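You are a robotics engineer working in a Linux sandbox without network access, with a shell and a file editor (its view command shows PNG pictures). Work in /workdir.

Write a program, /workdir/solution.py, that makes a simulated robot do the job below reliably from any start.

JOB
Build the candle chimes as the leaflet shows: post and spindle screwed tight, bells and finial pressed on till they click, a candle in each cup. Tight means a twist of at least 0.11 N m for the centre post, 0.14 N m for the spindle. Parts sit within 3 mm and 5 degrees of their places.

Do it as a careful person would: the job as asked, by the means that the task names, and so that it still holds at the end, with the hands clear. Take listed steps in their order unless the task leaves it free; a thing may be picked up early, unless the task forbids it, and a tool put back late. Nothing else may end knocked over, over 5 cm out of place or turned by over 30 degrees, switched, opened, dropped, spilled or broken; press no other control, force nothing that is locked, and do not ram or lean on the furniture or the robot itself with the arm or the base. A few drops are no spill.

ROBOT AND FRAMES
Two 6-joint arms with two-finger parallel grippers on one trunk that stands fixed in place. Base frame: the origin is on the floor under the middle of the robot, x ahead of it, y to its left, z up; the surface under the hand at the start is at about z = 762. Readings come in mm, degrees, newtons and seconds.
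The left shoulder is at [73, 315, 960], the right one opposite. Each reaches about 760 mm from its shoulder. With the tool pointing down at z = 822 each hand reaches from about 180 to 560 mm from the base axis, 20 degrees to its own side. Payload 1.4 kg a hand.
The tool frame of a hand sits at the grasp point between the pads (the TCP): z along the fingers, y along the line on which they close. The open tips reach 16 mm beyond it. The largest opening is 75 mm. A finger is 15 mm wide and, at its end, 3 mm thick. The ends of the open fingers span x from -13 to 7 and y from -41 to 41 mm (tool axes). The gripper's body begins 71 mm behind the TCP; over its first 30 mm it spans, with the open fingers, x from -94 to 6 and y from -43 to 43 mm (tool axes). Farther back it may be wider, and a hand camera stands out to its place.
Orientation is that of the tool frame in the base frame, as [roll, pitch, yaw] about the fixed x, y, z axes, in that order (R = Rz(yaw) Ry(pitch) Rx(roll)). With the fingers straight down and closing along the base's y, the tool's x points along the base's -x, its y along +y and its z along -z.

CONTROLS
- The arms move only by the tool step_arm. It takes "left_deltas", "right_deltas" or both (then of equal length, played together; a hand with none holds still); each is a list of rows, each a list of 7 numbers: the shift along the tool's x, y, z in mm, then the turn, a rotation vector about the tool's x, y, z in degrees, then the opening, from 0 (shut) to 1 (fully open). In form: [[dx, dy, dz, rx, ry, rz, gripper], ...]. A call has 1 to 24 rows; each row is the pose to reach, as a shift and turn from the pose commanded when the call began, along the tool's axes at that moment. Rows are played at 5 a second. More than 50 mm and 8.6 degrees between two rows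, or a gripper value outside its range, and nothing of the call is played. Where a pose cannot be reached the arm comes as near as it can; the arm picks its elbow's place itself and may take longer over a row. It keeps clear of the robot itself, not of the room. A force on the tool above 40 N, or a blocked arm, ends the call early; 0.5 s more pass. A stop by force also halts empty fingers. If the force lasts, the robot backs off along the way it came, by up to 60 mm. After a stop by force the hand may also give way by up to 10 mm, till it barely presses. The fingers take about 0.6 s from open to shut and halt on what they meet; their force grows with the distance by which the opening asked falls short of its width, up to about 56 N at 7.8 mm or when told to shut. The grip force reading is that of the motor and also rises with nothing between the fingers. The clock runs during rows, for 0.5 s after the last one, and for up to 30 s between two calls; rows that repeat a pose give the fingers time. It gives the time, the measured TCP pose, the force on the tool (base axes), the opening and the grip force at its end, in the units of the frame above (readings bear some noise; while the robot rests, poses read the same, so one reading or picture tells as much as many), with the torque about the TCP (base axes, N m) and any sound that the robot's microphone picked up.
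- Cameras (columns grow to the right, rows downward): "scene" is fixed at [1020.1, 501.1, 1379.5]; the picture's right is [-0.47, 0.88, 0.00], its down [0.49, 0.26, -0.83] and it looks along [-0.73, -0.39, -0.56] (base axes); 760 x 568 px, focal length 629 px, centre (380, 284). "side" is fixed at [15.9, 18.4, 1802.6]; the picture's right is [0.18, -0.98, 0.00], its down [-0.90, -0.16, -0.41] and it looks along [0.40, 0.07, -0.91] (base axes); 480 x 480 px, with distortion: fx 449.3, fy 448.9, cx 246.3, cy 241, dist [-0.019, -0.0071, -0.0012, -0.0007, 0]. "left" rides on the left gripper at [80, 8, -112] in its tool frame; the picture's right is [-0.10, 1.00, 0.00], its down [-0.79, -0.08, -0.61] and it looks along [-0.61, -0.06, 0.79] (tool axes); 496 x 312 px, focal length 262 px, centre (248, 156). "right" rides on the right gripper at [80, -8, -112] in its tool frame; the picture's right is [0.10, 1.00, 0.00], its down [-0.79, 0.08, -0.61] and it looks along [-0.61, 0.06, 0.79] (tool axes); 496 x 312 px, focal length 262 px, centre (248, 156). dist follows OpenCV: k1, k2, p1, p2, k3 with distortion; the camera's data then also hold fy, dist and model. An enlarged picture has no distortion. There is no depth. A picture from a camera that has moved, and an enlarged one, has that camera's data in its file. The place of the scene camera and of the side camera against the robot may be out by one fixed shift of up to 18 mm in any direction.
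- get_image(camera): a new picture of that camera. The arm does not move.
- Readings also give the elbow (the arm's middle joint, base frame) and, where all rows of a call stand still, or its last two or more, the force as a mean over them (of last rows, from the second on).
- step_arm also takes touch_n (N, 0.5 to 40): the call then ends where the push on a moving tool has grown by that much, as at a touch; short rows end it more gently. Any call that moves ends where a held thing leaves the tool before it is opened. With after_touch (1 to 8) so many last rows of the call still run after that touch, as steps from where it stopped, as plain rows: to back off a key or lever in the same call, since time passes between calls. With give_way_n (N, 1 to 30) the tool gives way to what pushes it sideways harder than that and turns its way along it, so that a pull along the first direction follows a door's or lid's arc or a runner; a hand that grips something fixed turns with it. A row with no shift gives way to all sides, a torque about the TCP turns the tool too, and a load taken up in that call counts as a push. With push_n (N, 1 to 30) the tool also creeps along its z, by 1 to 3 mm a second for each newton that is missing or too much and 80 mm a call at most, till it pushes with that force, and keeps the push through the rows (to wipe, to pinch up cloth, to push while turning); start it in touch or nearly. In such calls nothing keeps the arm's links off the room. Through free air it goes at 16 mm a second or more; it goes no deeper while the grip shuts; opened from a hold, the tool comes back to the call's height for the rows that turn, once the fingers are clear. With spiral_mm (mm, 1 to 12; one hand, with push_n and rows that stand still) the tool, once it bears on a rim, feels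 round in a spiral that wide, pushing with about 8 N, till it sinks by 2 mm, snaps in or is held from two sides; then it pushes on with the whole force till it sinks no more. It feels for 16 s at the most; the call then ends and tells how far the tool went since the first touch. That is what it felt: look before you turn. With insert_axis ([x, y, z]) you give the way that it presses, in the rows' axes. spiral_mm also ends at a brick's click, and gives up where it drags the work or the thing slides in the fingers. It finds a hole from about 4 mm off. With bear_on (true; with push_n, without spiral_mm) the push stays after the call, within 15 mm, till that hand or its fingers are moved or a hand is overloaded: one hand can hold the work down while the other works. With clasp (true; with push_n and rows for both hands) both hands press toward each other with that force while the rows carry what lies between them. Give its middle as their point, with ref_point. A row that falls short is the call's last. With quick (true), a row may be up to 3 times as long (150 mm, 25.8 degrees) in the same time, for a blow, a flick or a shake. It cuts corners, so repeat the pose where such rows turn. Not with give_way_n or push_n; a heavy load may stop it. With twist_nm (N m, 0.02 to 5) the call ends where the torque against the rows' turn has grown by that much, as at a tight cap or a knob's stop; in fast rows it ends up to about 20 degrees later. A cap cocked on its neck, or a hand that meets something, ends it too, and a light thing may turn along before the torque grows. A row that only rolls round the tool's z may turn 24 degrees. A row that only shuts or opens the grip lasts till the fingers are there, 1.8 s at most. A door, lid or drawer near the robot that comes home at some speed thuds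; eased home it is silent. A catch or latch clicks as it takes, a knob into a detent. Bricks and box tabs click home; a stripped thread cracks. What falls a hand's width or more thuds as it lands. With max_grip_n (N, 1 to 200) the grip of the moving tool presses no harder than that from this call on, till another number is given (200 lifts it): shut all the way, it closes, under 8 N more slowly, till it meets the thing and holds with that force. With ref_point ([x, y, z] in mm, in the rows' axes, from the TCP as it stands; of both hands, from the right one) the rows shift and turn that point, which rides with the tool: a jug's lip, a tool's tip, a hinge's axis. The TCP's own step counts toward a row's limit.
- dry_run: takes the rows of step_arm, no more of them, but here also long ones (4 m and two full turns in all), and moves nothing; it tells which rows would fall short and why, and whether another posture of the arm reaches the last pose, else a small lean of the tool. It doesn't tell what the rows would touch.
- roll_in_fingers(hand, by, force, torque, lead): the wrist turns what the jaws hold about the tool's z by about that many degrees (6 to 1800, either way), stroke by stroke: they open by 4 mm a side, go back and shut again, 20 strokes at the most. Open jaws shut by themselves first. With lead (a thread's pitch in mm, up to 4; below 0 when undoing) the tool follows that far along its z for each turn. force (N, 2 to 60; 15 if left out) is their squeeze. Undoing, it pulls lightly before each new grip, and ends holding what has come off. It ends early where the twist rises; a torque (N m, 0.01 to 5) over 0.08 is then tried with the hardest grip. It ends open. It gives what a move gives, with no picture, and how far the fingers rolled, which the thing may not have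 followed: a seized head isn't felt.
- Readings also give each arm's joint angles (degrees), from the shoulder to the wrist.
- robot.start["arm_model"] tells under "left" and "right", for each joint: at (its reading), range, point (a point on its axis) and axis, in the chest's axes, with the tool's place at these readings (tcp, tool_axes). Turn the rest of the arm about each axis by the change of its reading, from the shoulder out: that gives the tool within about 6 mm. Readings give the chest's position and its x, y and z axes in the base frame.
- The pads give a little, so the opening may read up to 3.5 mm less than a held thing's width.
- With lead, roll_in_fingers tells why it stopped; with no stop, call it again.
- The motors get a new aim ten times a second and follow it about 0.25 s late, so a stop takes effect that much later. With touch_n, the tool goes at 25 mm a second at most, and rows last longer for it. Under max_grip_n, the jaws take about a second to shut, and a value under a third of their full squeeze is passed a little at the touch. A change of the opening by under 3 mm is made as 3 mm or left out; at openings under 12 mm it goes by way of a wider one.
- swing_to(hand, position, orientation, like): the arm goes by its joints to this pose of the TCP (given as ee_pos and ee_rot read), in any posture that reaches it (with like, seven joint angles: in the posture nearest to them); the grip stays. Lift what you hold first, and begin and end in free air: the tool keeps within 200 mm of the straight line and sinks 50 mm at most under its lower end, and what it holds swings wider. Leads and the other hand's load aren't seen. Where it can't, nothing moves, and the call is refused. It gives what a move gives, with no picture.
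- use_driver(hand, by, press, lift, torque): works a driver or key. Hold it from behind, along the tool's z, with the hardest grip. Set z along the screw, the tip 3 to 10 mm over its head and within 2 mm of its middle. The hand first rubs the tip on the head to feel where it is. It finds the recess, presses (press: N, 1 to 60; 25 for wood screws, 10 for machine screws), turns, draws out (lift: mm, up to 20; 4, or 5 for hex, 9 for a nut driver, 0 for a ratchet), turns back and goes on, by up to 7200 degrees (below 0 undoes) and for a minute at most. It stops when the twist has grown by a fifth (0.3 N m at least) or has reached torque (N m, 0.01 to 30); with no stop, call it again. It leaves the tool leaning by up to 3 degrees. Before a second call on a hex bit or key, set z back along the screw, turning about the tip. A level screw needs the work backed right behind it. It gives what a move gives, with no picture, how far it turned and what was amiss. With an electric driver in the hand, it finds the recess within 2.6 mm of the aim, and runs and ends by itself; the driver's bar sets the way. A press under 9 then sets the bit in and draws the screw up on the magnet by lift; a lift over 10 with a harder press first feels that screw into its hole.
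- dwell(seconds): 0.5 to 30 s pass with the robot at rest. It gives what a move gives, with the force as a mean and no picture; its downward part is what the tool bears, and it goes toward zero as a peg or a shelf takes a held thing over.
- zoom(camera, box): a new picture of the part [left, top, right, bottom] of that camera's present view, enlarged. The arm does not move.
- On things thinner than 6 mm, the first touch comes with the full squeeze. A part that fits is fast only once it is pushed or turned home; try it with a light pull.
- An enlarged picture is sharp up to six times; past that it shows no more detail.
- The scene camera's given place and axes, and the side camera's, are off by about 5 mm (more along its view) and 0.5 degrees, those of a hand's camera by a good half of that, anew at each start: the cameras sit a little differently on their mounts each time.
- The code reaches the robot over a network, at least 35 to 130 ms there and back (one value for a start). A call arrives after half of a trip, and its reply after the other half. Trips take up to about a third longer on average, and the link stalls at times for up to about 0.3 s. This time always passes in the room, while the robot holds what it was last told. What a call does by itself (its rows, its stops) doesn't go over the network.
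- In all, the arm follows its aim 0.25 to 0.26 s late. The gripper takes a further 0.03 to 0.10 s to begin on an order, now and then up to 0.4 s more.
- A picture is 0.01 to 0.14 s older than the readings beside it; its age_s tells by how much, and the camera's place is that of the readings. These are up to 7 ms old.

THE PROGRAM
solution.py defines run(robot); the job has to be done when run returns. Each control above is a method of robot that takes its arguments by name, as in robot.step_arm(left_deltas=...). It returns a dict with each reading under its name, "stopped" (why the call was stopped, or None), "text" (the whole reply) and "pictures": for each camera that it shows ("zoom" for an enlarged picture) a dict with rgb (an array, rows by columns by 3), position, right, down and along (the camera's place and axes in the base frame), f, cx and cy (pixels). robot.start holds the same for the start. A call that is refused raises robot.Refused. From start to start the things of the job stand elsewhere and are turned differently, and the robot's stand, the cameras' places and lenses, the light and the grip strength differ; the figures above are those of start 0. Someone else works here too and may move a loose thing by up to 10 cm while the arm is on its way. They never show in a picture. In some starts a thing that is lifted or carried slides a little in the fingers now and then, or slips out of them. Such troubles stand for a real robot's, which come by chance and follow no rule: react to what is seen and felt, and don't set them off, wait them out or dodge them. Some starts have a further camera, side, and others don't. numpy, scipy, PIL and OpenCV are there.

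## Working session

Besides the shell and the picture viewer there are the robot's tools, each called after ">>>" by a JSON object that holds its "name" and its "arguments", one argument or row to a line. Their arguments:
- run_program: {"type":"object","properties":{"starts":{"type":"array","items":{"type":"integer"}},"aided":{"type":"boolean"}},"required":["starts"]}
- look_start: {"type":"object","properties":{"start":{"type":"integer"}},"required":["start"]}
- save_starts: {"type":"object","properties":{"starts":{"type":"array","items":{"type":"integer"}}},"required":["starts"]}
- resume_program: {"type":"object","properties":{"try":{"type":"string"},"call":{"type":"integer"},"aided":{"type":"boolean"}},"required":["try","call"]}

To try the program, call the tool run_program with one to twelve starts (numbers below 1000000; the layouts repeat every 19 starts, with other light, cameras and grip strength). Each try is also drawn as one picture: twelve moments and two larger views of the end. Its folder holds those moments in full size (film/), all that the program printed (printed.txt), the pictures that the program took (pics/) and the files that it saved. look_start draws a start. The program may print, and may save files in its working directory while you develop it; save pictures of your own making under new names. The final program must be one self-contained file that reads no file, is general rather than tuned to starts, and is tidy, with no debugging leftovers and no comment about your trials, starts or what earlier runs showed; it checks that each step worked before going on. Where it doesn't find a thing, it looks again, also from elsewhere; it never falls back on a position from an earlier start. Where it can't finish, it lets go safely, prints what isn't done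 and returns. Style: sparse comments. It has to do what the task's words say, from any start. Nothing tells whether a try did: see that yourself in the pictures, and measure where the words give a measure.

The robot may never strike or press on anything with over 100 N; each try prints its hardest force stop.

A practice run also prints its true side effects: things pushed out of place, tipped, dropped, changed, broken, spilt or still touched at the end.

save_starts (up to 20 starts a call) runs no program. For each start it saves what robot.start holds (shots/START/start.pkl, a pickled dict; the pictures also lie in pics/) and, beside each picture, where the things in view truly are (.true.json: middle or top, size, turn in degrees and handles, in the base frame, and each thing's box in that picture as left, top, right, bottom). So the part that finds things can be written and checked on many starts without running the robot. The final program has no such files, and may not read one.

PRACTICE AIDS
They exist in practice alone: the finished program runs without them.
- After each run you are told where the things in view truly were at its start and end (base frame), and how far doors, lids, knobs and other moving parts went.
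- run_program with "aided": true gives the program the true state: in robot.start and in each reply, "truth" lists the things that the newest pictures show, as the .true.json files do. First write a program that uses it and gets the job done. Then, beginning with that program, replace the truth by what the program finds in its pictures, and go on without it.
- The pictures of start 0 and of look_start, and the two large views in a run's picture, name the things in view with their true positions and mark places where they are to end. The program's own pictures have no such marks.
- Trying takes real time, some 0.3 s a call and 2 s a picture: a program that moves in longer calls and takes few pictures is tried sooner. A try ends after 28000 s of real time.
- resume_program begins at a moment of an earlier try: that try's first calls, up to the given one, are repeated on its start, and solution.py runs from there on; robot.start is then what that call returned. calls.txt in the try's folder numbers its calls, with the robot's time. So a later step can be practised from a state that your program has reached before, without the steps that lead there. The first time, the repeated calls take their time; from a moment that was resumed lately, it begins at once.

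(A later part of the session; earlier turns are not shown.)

```bash
cd /workdir && cat mk.sh && ./mk.sh && wc -l solution.py && python3 -c "import solution; print('ok')" && diff final_041.py solution.py | head -300
```

```text
#!/bin/bash
# usage: mk.sh [extra files...]  builds solution.py
cd /workdir; : > solution.py
for f in $(cat order.txt); do [ -f src/$f.py ] && { cat src/$f.py; printf '\n\n'; } >> solution.py; done
for f in "$@"; do cat $f >> solution.py; printf '\n\n' >> solution.py; done
python3 - <<'P'
s=open('/workdir/solution.py').read().rstrip()+'\n'; open('/workdir/solution.py','w').write(s); compile(s,'s','exec')
P
2404 solution.py
ok
285a286,289
> def make_stand(margin):
>     return Shape(20).box(STAND[0], STAND[1] + [margin, 0, 0], DARK, False).box((-40, -40, 858), (40, 40, 1500), DARK, False)
> 
> 
845,846c849
<         self.stand = Node(np.eye(4), None, Shape(20).box(*STAND, DARK, False)
<                           .box((-40, -40, 858), (40, 40, 1500), DARK, False), "stand")
---
>         self.stand, self.stand_as_screen = (Node(np.eye(4), None, make_stand(margin), "stand") for margin in (0, 5))
853c856
<         return self.things + [self.stand] + [body for arm in self.arms for body in arm.bodies()]
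---
>         return self.things + [self.stand_as_screen] + [body for arm in self.arms for body in arm.bodies()]
1385a1389
>             poses += [turned_about(first, apply(first, core), UP * np.radians(turn)) for turn in (-8, 8) if tilt(first) > 70]
1575,1577c1579
<     """Grips that are only good for moving a part; one that lies may be taken at a slant, the finger passing beside its axis."""
<     if not lying(part):
<         return grips_for(part)
---
>     """Grips that are only good for moving a part: leaning back if it stands, also at a slant to its axis if it lies."""
1578a1581,1582
>     if not lying(part):
>         return grips_for(part) + [(grip_on(part.name, yaw, pitch), 30 - pitch) for pitch in (-20, -30) for yaw in grip.yaws]
1596a1601,1604
> def close_to(T, part):
>     return np.hypot(*(T[:3, 3] - part.middle())[:2]) < 220
> 
> 
1636c1644
<     def picks(self, arm, part, grips):
---
>     def picks(self, arm, part, grips, without=()):
1638c1646
<         cloud, best = self.cloud(arm, alone=True), {}
---
>         cloud, best = self.cloud(arm, without, alone=True), {}
1660c1668
<         """Whether the robot would take this pose and the one above it; a refusal is kept in mind."""
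---
>         """Whether the robot would take this pose and the way up from it; a refusal is kept in mind."""
1662c1670,1671
<         if all(self.allowed(arm, arm.solve(shifted(T, UP * height))) for height in (0, rise)):
---
>         heights = np.linspace(0, rise, 8 if T[0, 3] < STAND[1, 0] + 80 else 2)
>         if all(self.allowed(arm, arm.solve(shifted(T, UP * height))) for height in heights):
1669,1670d1677
<         for arm in self.arms:
<             arm.refused.clear()
1767a1775
>                 arm.refused.append(part.world() @ G)
1842a1851
>             self.make_room(part)
1847c1856,1866
<     def move(self, part, onward, least=-np.inf):
---
>     def make_room(self, part):
>         """Move away the loose part that bars the most grips on this one."""
>         def choices(other):
>             return sum(len(self.picks(arm, part, rough_grips(part), [other])) for arm in self.arms)
> 
>         loose = [thing for thing in self.things if thing.parent is None and thing.name in GRIPS and thing is not part]
>         other = max([None] + [thing for thing in loose if close_to(thing.world(), part)], key=choices)
>         if other:
>             self.move(other, [], shun=part)
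> 
>     def move(self, part, onward, least=-np.inf, shun=None):
1849c1868
<         places = self.places(part, part.world(), onward)
---
>         places = [row for row in self.places(part, part.world(), onward) if not (shun and close_to(row[1], shun))]
2016a2036,2040
>     def view_from_both_sides(self, point, bodies):
>         for arm in self.arms:
>             if self.visit(arm, point, 0, 25):
>                 self.look(arm.name, bodies)
> 
2020a2045,2046
>         if part.name == "wheel":
>             self.view_from_both_sides(part.middle() - UP * 20, self.family(part))
2113,2115c2139
<             for arm in self.arms:
<                 if self.visit(arm, self.base.middle() + UP * 40, 0, 25):
<                     self.look(arm.name, [self.base, *self.cups])
---
>             self.view_from_both_sides(self.base.middle() + UP * 40, [self.base, *self.cups])
2327a2352,2353
>         for arm in self.arms:
>             arm.refused.clear()
```

```bash
cd /workdir && cp solution.py final_046.py && rm -rf src_v9 && cp -r src src_v9 && free -g && nproc && python3 -m pyflakes solution.py 2>&1 | head; ps aux --sort=-%mem | head -5
```

```text
               total        used        free      shared  buff/cache   available
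Mem:               3           0           3           0           0           3
Swap:              0           0           0
2
python3.13: No module named pyflakes
USER       PID %CPU %MEM    VSZ   RSS TTY      STAT START   TIME COMMAND
root         1  0.9  0.3  67600 15684 ?        S<Ll Dec26  12:13 /process_api --firecracker-init --addr 0.0.0.0:2024 --max-ws-buffer-size 32768 --block-local-connections --log-vsock-port 5002 --control-vsock-port 5001 --listen-vsock-port 2024 --tcp-readiness-only --auth-required
agent    14820  0.0  0.1   7112  4212 ?        R    10:42   0:00 ps aux --sort=-%mem
agent      445  0.0  0.0   6080  3576 ?        Ss   Dec26   0:02 bash /dev/fd/3
```

>>> {"name": "run_program", "arguments": {
  "starts": [208,209,210,211,212,213,214,215]
}}

```text
start 208: the program ran to its end; ended at 455 s after 325 calls; force stops 0; side effects: none; picture: runs/046_start208/film.png
truly, at the start (base frame, mm): chime base middle [408.0, 61.0, 779.0], turned -100.0 degrees; chime candle middle [381.0, 377.0, 818.0], turned -80.0 degrees; chime candle middle [389.0, 333.0, 818.0], turned -80.0 degrees; chime candle middle [397.0, 289.0, 818.0], turned -80.0 degrees; chime candle middle [405.0, 244.0, 818.0], turned -80.0 degrees; bell arm middle [219.0, -39.0, 775.0], turned 95.0 degrees; vane wheel middle [308.0, -259.0, 806.0], turned -175.0 degrees; centre post middle [443.0, -109.0, 830.0], turned -83.0 degrees; spindle middle [345.0, -127.0, 773.0], turned -151.0 degrees; bell middle [599.0, 282.0, 777.0], turned -113.0 degrees; bell middle [260.0, 189.0, 777.0], turned -51.0 degrees; flame finial middle [271.0, 122.0, 771.0], turned 100.0 degrees; candle rack middle [393.0, 311.0, 775.0], turned -80.0 degrees
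truly, at the end (base frame, mm): chime base middle [408.0, 61.0, 779.0], turned -100.0 degrees; chime candle middle [381.0, 377.0, 818.0], turned -80.0 degrees; chime candle middle [389.0, 333.0, 818.0], turned -80.0 degrees; chime candle middle [397.0, 289.0, 818.0], turned -80.0 degrees; chime candle middle [405.0, 244.0, 818.0], turned -80.0 degrees; bell arm middle [219.0, -39.0, 775.0], turned 95.0 degrees; vane wheel middle [308.0, -259.0, 806.0], turned -175.0 degrees; centre post middle [393.0, 43.0, 854.0], turned -30.0 degrees; spindle middle [345.0, -127.0, 773.0], turned -151.0 degrees; bell middle [599.0, 282.0, 777.0], turned -113.0 degrees; bell middle [260.0, 189.0, 777.0], turned -51.0 degrees; flame finial middle [271.0, 122.0, 771.0], turned 100.0 degrees; candle rack middle [393.0, 311.0, 775.0], turned -80.0 degrees
Stopped, because it can't find the post. Not done: post screwed tight, candle 1 in its cup, candle 2 in its cup, candle 3 in its cup, candle 4 in its cup, bell arm on the post, spindle screwed tight, bell 1 pressed on, bell 2 pressed on, vane wheel on the spindle, finial pressed on.

start 209: the program ran to its end; ended at 1255 s after 1010 calls; force stops 0; side effects: none; picture: runs/046_start209/film.png
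truly, at the start (base frame, mm): chime base middle [395.0, 82.0, 779.0], turned 172.0 degrees; chime candle middle [421.0, 399.0, 818.0], turned -74.0 degrees; chime candle middle [433.0, 356.0, 818.0], turned -74.0 degrees; chime candle middle [446.0, 312.0, 818.0], turned -74.0 degrees; chime candle middle [459.0, 269.0, 818.0], turned -74.0 degrees; bell arm middle [316.0, -45.0, 775.0], turned 3.0 degrees; vane wheel middle [454.0, -249.0, 806.0], turned 93.0 degrees; centre post middle [447.0, -90.0, 830.0], turned -113.0 degrees; spindle middle [296.0, -197.0, 773.0], turned -92.0 degrees; bell middle [277.0, 417.0, 777.0], turned 88.0 degrees; bell middle [247.0, 166.0, 777.0], turned 32.0 degrees; flame finial middle [379.0, 467.0, 771.0], turned -7.0 degrees; candle rack middle [440.0, 334.0, 775.0], turned -74.0 degrees; leaflet middle [661.0, 81.0, 895.0], turned -107.0 degrees
truly, at the end (base frame, mm): chime base middle [396.0, 81.0, 779.0], turned 170.0 degrees; chime candle middle [364.0, 127.0, 822.0], turned 50.0 degrees; chime candle middle [441.0, 112.0, 822.0], turned -72.0 degrees; chime candle middle [350.0, 49.0, 822.0], turned -107.0 degrees; chime candle middle [427.0, 35.0, 822.0], turned -111.0 degrees; bell arm middle [396.0, 81.0, 912.0], turned -10.0 degrees; vane wheel middle [396.0, 81.0, 963.0], turned 133.0 degrees; centre post middle [396.0, 81.0, 853.0], turned -104.0 degrees; spindle middle [396.0, 81.0, 951.0], turned -164.0 degrees; bell middle [339.0, 92.0, 921.0], turned 57.0 degrees; bell middle [453.0, 71.0, 921.0], turned 82.0 degrees; flame finial middle [395.0, 80.0, 1018.0], turned 161.0 degrees; candle rack middle [440.0, 334.0, 775.0], turned -74.0 degrees; travel candle middle [20.0, -520.0, 758.0], turned -168.0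 degrees; tea light box middle [30.0, -620.0, 757.0], turned 178.0 degrees; votive box middle [-85.0, -520.0, 761.0], turned 176.0 degrees

start 210: the program ran to its end; ended at 1471 s after 1204 calls; force stops 0; side effects: none; picture: runs/046_start210/film.png
truly, at the start (base frame, mm): chime base middle [400.0, 21.0, 779.0], turned -92.0 degrees; chime candle middle [501.0, 319.0, 818.0], turned -92.0 degrees; chime candle middle [499.0, 274.0, 818.0], turned -92.0 degrees; chime candle middle [497.0, 229.0, 818.0], turned -92.0 degrees; chime candle middle [496.0, 184.0, 818.0], turned -92.0 degrees; bell arm middle [357.0, -153.0, 775.0], turned -18.0 degrees; vane wheel middle [446.0, -345.0, 806.0], turned -31.0 degrees; centre post middle [493.0, -93.0, 830.0], turned -87.0 degrees; spindle middle [227.0, -21.0, 773.0], turned 29.0 degrees; bell middle [219.0, 76.0, 777.0], turned 162.0 degrees; bell middle [413.0, 172.0, 777.0], turned 134.0 degrees; flame finial middle [545.0, 387.0, 771.0], turned 54.0 degrees; candle rack middle [498.0, 252.0, 775.0], turned -92.0 degrees; flapjack middle [523.0, 694.0, 779.0], turned -170.0 degrees
truly, at the end (base frame, mm): chime base middle [401.0, 23.0, 779.0], turned -90.0 degrees; chime candle middle [362.0, 62.0, 822.0], turned -141.0 degrees; chime candle middle [440.0, 62.0, 822.0], turned -81.0 degrees; chime candle middle [360.0, -17.0, 822.0], turned -179.0 degrees; chime candle middle [440.0, -16.0, 822.0], turned -100.0 degrees; bell arm middle [401.0, 23.0, 912.0], turned 1.0 degrees; vane wheel middle [401.0, 23.0, 963.0], turned 20.0 degrees; centre post middle [401.0, 23.0, 853.0], turned -72.0 degrees; spindle middle [401.0, 23.0, 951.0], turned 128.0 degrees; bell middle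 [459.0, 23.0, 921.0], turned -121.0 degrees; bell middle [343.0, 22.0, 921.0], turned 114.0 degrees; flame finial middle [401.0, 22.0, 1018.0], turned 124.0 degrees; candle rack middle [497.0, 252.0, 775.0], turned -92.0 degrees; flapjack middle [523.0, 694.0, 779.0], turned -170.0 degrees; flapjack middle [556.0, 700.0, 779.0], turned -171.0 degrees

start 211: the program ran to its end; ended at 1268 s after 1015 calls; force stops 0; side effects: none; picture: runs/046_start211/film.png
truly, at the start (base frame, mm): chime base middle [311.0, 26.0, 779.0], turned -85.0 degrees; chime candle middle [291.0, 319.0, 818.0], turned -87.0 degrees; chime candle middle [293.0, 274.0, 818.0], turned -87.0 degrees; chime candle middle [295.0, 229.0, 818.0], turned -87.0 degrees; chime candle middle [297.0, 184.0, 818.0], turned -87.0 degrees; bell arm middle [202.0, -203.0, 775.0], turned -83.0 degrees; vane wheel middle [384.0, -224.0, 806.0], turned 112.0 degrees; centre post middle [336.0, -90.0, 830.0], turned -105.0 degrees; spindle middle [463.0, -2.0, 773.0], turned -142.0 degrees; bell middle [361.0, 394.0, 777.0], turned -21.0 degrees; bell middle [486.0, 495.0, 777.0], turned -176.0 degrees; flame finial middle [272.0, 396.0, 771.0], turned 22.0 degrees; candle rack middle [294.0, 251.0, 775.0], turned -87.0 degrees; leaflet middle [620.0, 14.0, 895.0], turned -85.0 degrees
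truly, at the end (base frame, mm): chime base middle [312.0, 26.0, 779.0], turned -87.0 degrees; chime candle middle [270.0, 63.0, 822.0], turned 123.0 degrees; chime candle middle [349.0, 68.0, 822.0], turned -74.0 degrees; chime candle middle [274.0, -16.0, 822.0], turned -172.0 degrees; chime candle middle [353.0, -10.0, 822.0], turned -97.0 degrees; bell arm middle [311.0, 27.0, 912.0], turned -177.0 degrees; vane wheel middle [312.0, 27.0, 963.0], turned 141.0 degrees; centre post middle [312.0, 26.0, 853.0], turned -109.0 degrees; spindle middle [312.0, 26.0, 951.0], turned -87.0 degrees; bell middle [369.0, 30.0, 921.0], turned -76.0 degrees; bell middle [253.0, 24.0, 921.0], turned 105.0 degrees; flame finial middle [312.0, 27.0, 1018.0], turned 133.0 degrees; candle rack middle [294.0, 252.0, 775.0], turned -88.0 degrees; travel candle middle [-30.0, -520.0, 758.0], turned -168.0 degrees; tea light box middle [-20.0, -620.0, 757.0], turned 178.0 degrees; votive box middle [-135.0, -520.0, 761.0], turned 176.0 degrees

start 212: the program ran to its end; ended at 1391 s after 1079 calls; force stops 0; side effects: none; picture: runs/046_start212/film.png
truly, at the start (base frame, mm): chime base middle [348.0, 30.0, 779.0], turned -79.0 degrees; chime candle middle [375.0, 436.0, 818.0], turned -87.0 degrees; chime candle middle [378.0, 391.0, 818.0], turned -87.0 degrees; chime candle middle [380.0, 346.0, 818.0], turned -87.0 degrees; chime candle middle [383.0, 302.0, 818.0], turned -87.0 degrees; bell arm middle [198.0, -165.0, 775.0], turned -104.0 degrees; vane wheel middle [317.0, -227.0, 806.0], turned -100.0 degrees; centre post middle [345.0, -112.0, 830.0], turned -64.0 degrees; spindle middle [340.0, 198.0, 773.0], turned 75.0 degrees; bell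 middle [558.0, 354.0, 777.0], turned -163.0 degrees; bell middle [290.0, 421.0, 777.0], turned 144.0 degrees; flame finial middle [246.0, 209.0, 771.0], turned -2.0 degrees; candle rack middle [379.0, 369.0, 775.0], turned -87.0 degrees; leaflet middle [607.0, 50.0, 895.0], turned -77.0 degrees
truly, at the end (base frame, mm): chime base middle [333.0, 63.0, 779.0], turned -104.0 degrees; chime candle middle [304.0, 110.0, 822.0], turned 81.0 degrees; chime candle middle [380.0, 92.0, 822.0], turned -94.0 degrees; chime candle middle [283.0, 34.0, 822.0], turned 168.0 degrees; chime candle middle [361.0, 15.0, 822.0], turned -156.0 degrees; bell arm middle [332.0, 63.0, 912.0], turned 166.0 degrees; vane wheel middle [333.0, 62.0, 963.0], turned -89.0 degrees; centre post middle [333.0, 63.0, 853.0], turned -81.0 degrees; spindle middle [333.0, 63.0, 951.0], turned -1.0 degrees; bell middle [389.0, 49.0, 921.0], turned 161.0 degrees; bell middle [276.0, 78.0, 921.0], turned 49.0 degrees; flame finial middle [333.0, 62.0, 1018.0], turned 119.0 degrees; candle rack middle [379.0, 369.0, 775.0], turned -87.0 degrees; tea light box middle [-20.0, -620.0, 757.0], turned 178.0 degrees; flapjack middle [473.0, 794.0, 779.0], turned -170.0 degrees

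start 213: the program ran to its end; ended at 1248 s after 1006 calls; force stops 0; side effects: none; picture: runs/046_start213/film.png
truly, at the start (base frame, mm): chime base middle [303.0, 36.0, 779.0], turned -99.0 degrees; chime candle middle [453.0, 273.0, 818.0], turned -90.0 degrees; chime candle middle [453.0, 228.0, 818.0], turned -90.0 degrees; chime candle middle [453.0, 183.0, 818.0], turned -90.0 degrees; chime candle middle [453.0, 138.0, 818.0], turned -90.0 degrees; bell arm middle [268.0, -178.0, 775.0], turned 147.0 degrees; vane wheel middle [273.0, -310.0, 806.0], turned -86.0 degrees; centre post middle [490.0, -121.0, 830.0], turned -93.0 degrees; spindle middle [458.0, -40.0, 773.0], turned 125.0 degrees; bell middle [362.0, 233.0, 777.0], turned -156.0 degrees; bell middle [482.0, 64.0, 777.0], turned -26.0 degrees; flame finial middle [239.0, 182.0, 771.0], turned 54.0 degrees; candle rack middle [453.0, 206.0, 775.0], turned -90.0 degrees; leaflet middle [646.0, -168.0, 895.0], turned -83.0 degrees
truly, at the end (base frame, mm): chime base middle [302.0, 38.0, 779.0], turned -98.0 degrees; chime candle middle [268.0, 82.0, 822.0], turned 161.0 degrees; chime candle middle [347.0, 71.0, 822.0], turned -38.0 degrees; chime candle middle [256.0, 4.0, 822.0], turned -118.0 degrees; chime candle middle [335.0, -7.0, 822.0], turned -158.0 degrees; bell arm middle [301.0, 38.0, 912.0], turned 171.0 degrees; vane wheel middle [302.0, 38.0, 963.0], turned -58.0 degrees; centre post middle [302.0, 38.0, 853.0], turned -50.0 degrees; spindle middle [302.0, 38.0, 951.0], turned -149.0 degrees; bell middle [359.0, 29.0, 921.0], turned -167.0 degrees; bell middle [244.0, 47.0, 921.0], turned -80.0 degrees; flame finial middle [302.0, 38.0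, 1018.0], turned 155.0 degrees; travel candle middle [20.0, -620.0, 758.0], turned -168.0 degrees; candle rack middle [450.0, 206.0, 775.0], turned -90.0 degrees

start 214: the program ran to its end; ended at 1327 s after 1064 calls; force stops 0; side effects: none; picture: runs/046_start214/film.png
truly, at the start (base frame, mm): chime base middle [403.0, 50.0, 779.0], turned 25.0 degrees; chime candle middle [479.0, 355.0, 818.0], turned -89.0 degrees; chime candle middle [480.0, 310.0, 818.0], turned -89.0 degrees; chime candle middle [481.0, 265.0, 818.0], turned -89.0 degrees; chime candle middle [482.0, 220.0, 818.0], turned -89.0 degrees; bell arm middle [382.0, -106.0, 775.0], turned -17.0 degrees; vane wheel middle [401.0, -260.0, 806.0], turned -66.0 degrees; centre post middle [522.0, -109.0, 830.0], turned -97.0 degrees; spindle middle [567.0, -155.0, 773.0], turned 154.0 degrees; bell middle [393.0, 235.0, 777.0], turned 107.0 degrees; bell middle [374.0, 465.0, 777.0], turned 50.0 degrees; flame finial middle [595.0, 325.0, 771.0], turned 84.0 degrees; travel candle middle [70.0, -570.0, 758.0], turned -168.0 degrees; candle rack middle [480.0, 287.0, 775.0], turned -89.0 degrees
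truly, at the end (base frame, mm): chime base middle [403.0, 51.0, 779.0], turned 24.0 degrees; chime candle middle [423.0, 103.0, 822.0], turned -57.0 degrees; chime candle middle [351.0, 71.0, 822.0], turned -116.0 degrees; chime candle middle [455.0, 31.0, 822.0], turned -117.0 degrees; chime candle middle [383.0, -1.0, 822.0], turned -155.0 degrees; bell arm middle [403.0, 52.0, 912.0], turned -66.0 degrees; vane wheel middle [403.0, 51.0, 963.0], turned -24.0 degrees; centre post middle [403.0, 51.0, 853.0], turned -70.0 degrees; spindle middle [403.0, 51.0, 951.0], turned 132.0 degrees; bell middle [427.0, -1.0, 921.0], turned 80.0 degrees; bell middle [380.0, 105.0, 921.0], turned 9.0 degrees; flame finial middle [404.0, 52.0, 1018.0], turned 152.0 degrees; travel candle middle [70.0, -570.0, 758.0], turned -168.0 degrees; tea light box middle [80.0, -670.0, 757.0], turned 178.0 degrees; candle rack middle [478.0, 287.0, 775.0], turned -89.0 degrees

start 215: the program ran to its end; ended at 1303 s after 1015 calls; force stops 0; side effects: none; picture: runs/046_start215/film.png
truly, at the start (base frame, mm): chime base middle [362.0, 102.0, 779.0], turned -32.0 degrees; chime candle middle [489.0, 429.0, 818.0], turned -74.0 degrees; chime candle middle [501.0, 385.0, 818.0], turned -74.0 degrees; chime candle middle [514.0, 342.0, 818.0], turned -74.0 degrees; chime candle middle [526.0, 299.0, 818.0], turned -74.0 degrees; bell arm middle [310.0, -207.0, 775.0], turned -85.0 degrees; vane wheel middle [446.0, -169.0, 806.0], turned -82.0 degrees; centre post middle [418.0, -45.0, 830.0], turned -114.0 degrees; spindle middle [281.0, -82.0, 773.0], turned -10.0 degrees; bell middle [286.0, 350.0, 777.0], turned -62.0 degrees; bell middle [349.0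, 395.0, 777.0], turned -99.0 degrees; flame finial middle [339.0, 269.0, 771.0], turned 139.0 degrees; candle rack middle [507.0, 364.0, 775.0], turned -74.0 degrees; leaflet middle [696.0, 115.0, 895.0], turned -85.0 degrees
truly, at the end (base frame, mm): chime base middle [362.0, 103.0, 779.0], turned -32.0 degrees; chime candle middle [350.0, 157.0, 822.0], turned -125.0 degrees; chime candle middle [416.0, 115.0, 822.0], turned -83.0 degrees; chime candle middle [308.0, 90.0, 822.0], turned -121.0 degrees; chime candle middle [375.0, 48.0, 822.0], turned -124.0 degrees; bell arm middle [362.0, 104.0, 912.0], turned -33.0 degrees; vane wheel middle [362.0, 103.0, 963.0], turned -75.0 degrees; centre post middle [362.0, 103.0, 853.0], turned -97.0 degrees; spindle middle [362.0, 103.0, 951.0], turned -166.0 degrees; bell middle [313.0, 135.0, 921.0], turned -115.0 degrees; bell middle [410.0, 72.0, 921.0], turned -131.0 degrees; flame finial middle [362.0, 103.0, 1018.0], turned 157.0 degrees; travel candle middle [20.0, -520.0, 758.0], turned -168.0 degrees; tea light box middle [30.0, -620.0, 757.0], turned 178.0 degrees; candle rack middle [506.0, 364.0, 775.0], turned -74.0 degrees
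```

```bash
cd /workdir && cat runs/046_start208/printed.txt && cat runs/046_start212/printed.txt && tail -150 runs/046_start208/calls.txt | cut -c1-220; ls runs/046_start208/pics | tail -40
```

```text
Stopped, because it can't find the post. Not done: post screwed tight, candle 1 in its cup, candle 2 in its cup, candle 3 in its cup, candle 4 in its cup, bell arm on the post, spindle screwed tight, bell 1 pressed on, bell 2 pressed on, vane wheel on the spindle, finial pressed on.
176 225.6 s get_image
177 227.1 s zoom
178 227.9 s zoom
179 228.3 s zoom
180 230.0 s step_arm
181 230.2 s get_image
182 231.6 s zoom
183 233.7 s step_arm
184 233.8 s get_image
185 234.9 s zoom
186 235.2 s zoom
187 237.9 s step_arm
188 238.0 s get_image
189 242.1 s step_arm
190 245.0 s step_arm
191 245.1 s get_image
192 246.1 s zoom
193 246.7 s zoom
194 247.1 s zoom
195 250.5 s step_arm
196 252.9 s step_arm
197 253.0 s get_image
198 256.2 s step_arm
199 259.8 s step_arm
200 259.9 s get_image
201 263.1 s step_arm
202 263.2 s get_image
203 267.0 s step_arm
204 269.8 s step_arm
205 269.9 s get_image
206 272.9 s step_arm
207 275.1 s step_arm
208 275.2 s get_image
209 277.7 s step_arm
210 277.8 s get_image
211 280.8 s step_arm
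212 282.5 s step_arm
213 282.7 s get_image
214 284.9 s step_arm
215 285.0 s get_image
216 287.9 s step_arm
217 288.0 s get_image
218 290.6 s step_arm
219 290.7 s get_image
220 291.9 s get_image
221 293.3 s zoom
222 293.9 s zoom
223 294.3 s zoom
224 298.2 s step_arm
225 298.3 s get_image
226 299.3 s zoom
227 299.9 s zoom
228 302.0 s step_arm
229 302.1 s get_image
230 303.5 s zoom
231 304.1 s zoom
232 304.6 s zoom
233 307.0 s step_arm
234 307.1 s get_image
235 311.6 s step_arm
236 315.0 s step_arm
237 315.1 s get_image
238 316.1 s zoom
239 316.6 s zoom
240 320.3 s step_arm
241 322.7 s step_arm
242 322.8 s get_image
243 323.4 s zoom
244 326.3 s step_arm
245 329.5 s step_arm
246 329.6 s get_image
247 330.9 s zoom
248 331.5 s zoom
249 334.1 s step_arm
250 334.2 s get_image
251 338.3 s step_arm
252 340.4 s step_arm
253 340.5 s get_image
254 343.9 s step_arm
255 344.1 s get_image
256 347.3 s step_arm
257 349.7 s step_arm
258 349.8 s get_image
259 350.6 s zoom
260 352.9 s step_arm
261 353.0 s get_image
262 356.2 s step_arm
263 356.4 s get_image
264 359.6 s step_arm
265 361.6 s step_arm
266 361.8 s get_image
267 363.9 s step_arm
268 364.0 s get_image
269 367.1 s step_arm
270 367.2 s get_image
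271 370.0 s step_arm
272 373.4 s step_arm
273 373.5 s get_image
274 375.4 s zoom
275 375.9 s zoom
276 376.4 s zoom
277 380.4 s step_arm
278 384.3 s step_arm
279 384.4 s get_image
280 385.8 s zoom
281 386.4 s zoom
282 386.8 s zoom
283 391.2 s step_arm
284 393.3 s step_arm
285 393.4 s get_image
286 394.4 s zoom
287 395.0 s zoom
288 395.7 s zoom
289 398.9 s step_arm
290 399.0 s get_image
291 400.7 s zoom
292 401.2 s zoom
293 401.7 s zoom
294 406.0 s step_arm
295 410.7 s step_arm
296 410.9 s get_image
297 411.8 s zoom
298 412.4 s zoom
299 412.7 s zoom
300 418.0 s step_arm
301 420.2 s step_arm
302 420.4 s get_image
303 420.9 s zoom
304 421.3 s zoom
305 421.6 s zoom
306 426.9 s step_arm
307 427.0 s get_image
308 428.0 s zoom
309 428.3 s zoom
310 428.6 s zoom
311 433.3 s step_arm
312 437.7 s step_arm
313 437.8 s get_image
314 438.6 s zoom
315 439.0 s zoom
316 439.4 s zoom
317 443.8 s step_arm
318 447.5 s step_arm
319 447.6 s get_image
320 448.2 s zoom
321 448.6 s zoom
322 449.0 s zoom
323 450.2 s step_arm
324 453.8 s step_arm
325 454.9 s step_arm
331_right.json
331_right.png
332_zoom.json
332_zoom.png
333_zoom.json
333_zoom.png
334_zoom.json
334_zoom.png
337_left.json
337_left.png
338_zoom.json
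338_zoom.png
339_zoom.json
339_zoom.png
340_zoom.json
340_zoom.png
343_left.json
343_left.png
344_zoom.json
344_zoom.png
345_zoom.json
345_zoom.png
346_zoom.json
346_zoom.png
349_right.json
349_right.png
350_zoom.json
350_zoom.png
351_zoom.json
351_zoom.png
352_zoom.json
352_zoom.png
355_left.json
355_left.png
356_zoom.json
356_zoom.png
357_zoom.json
357_zoom.png
358_zoom.json
358_zoom.png
```

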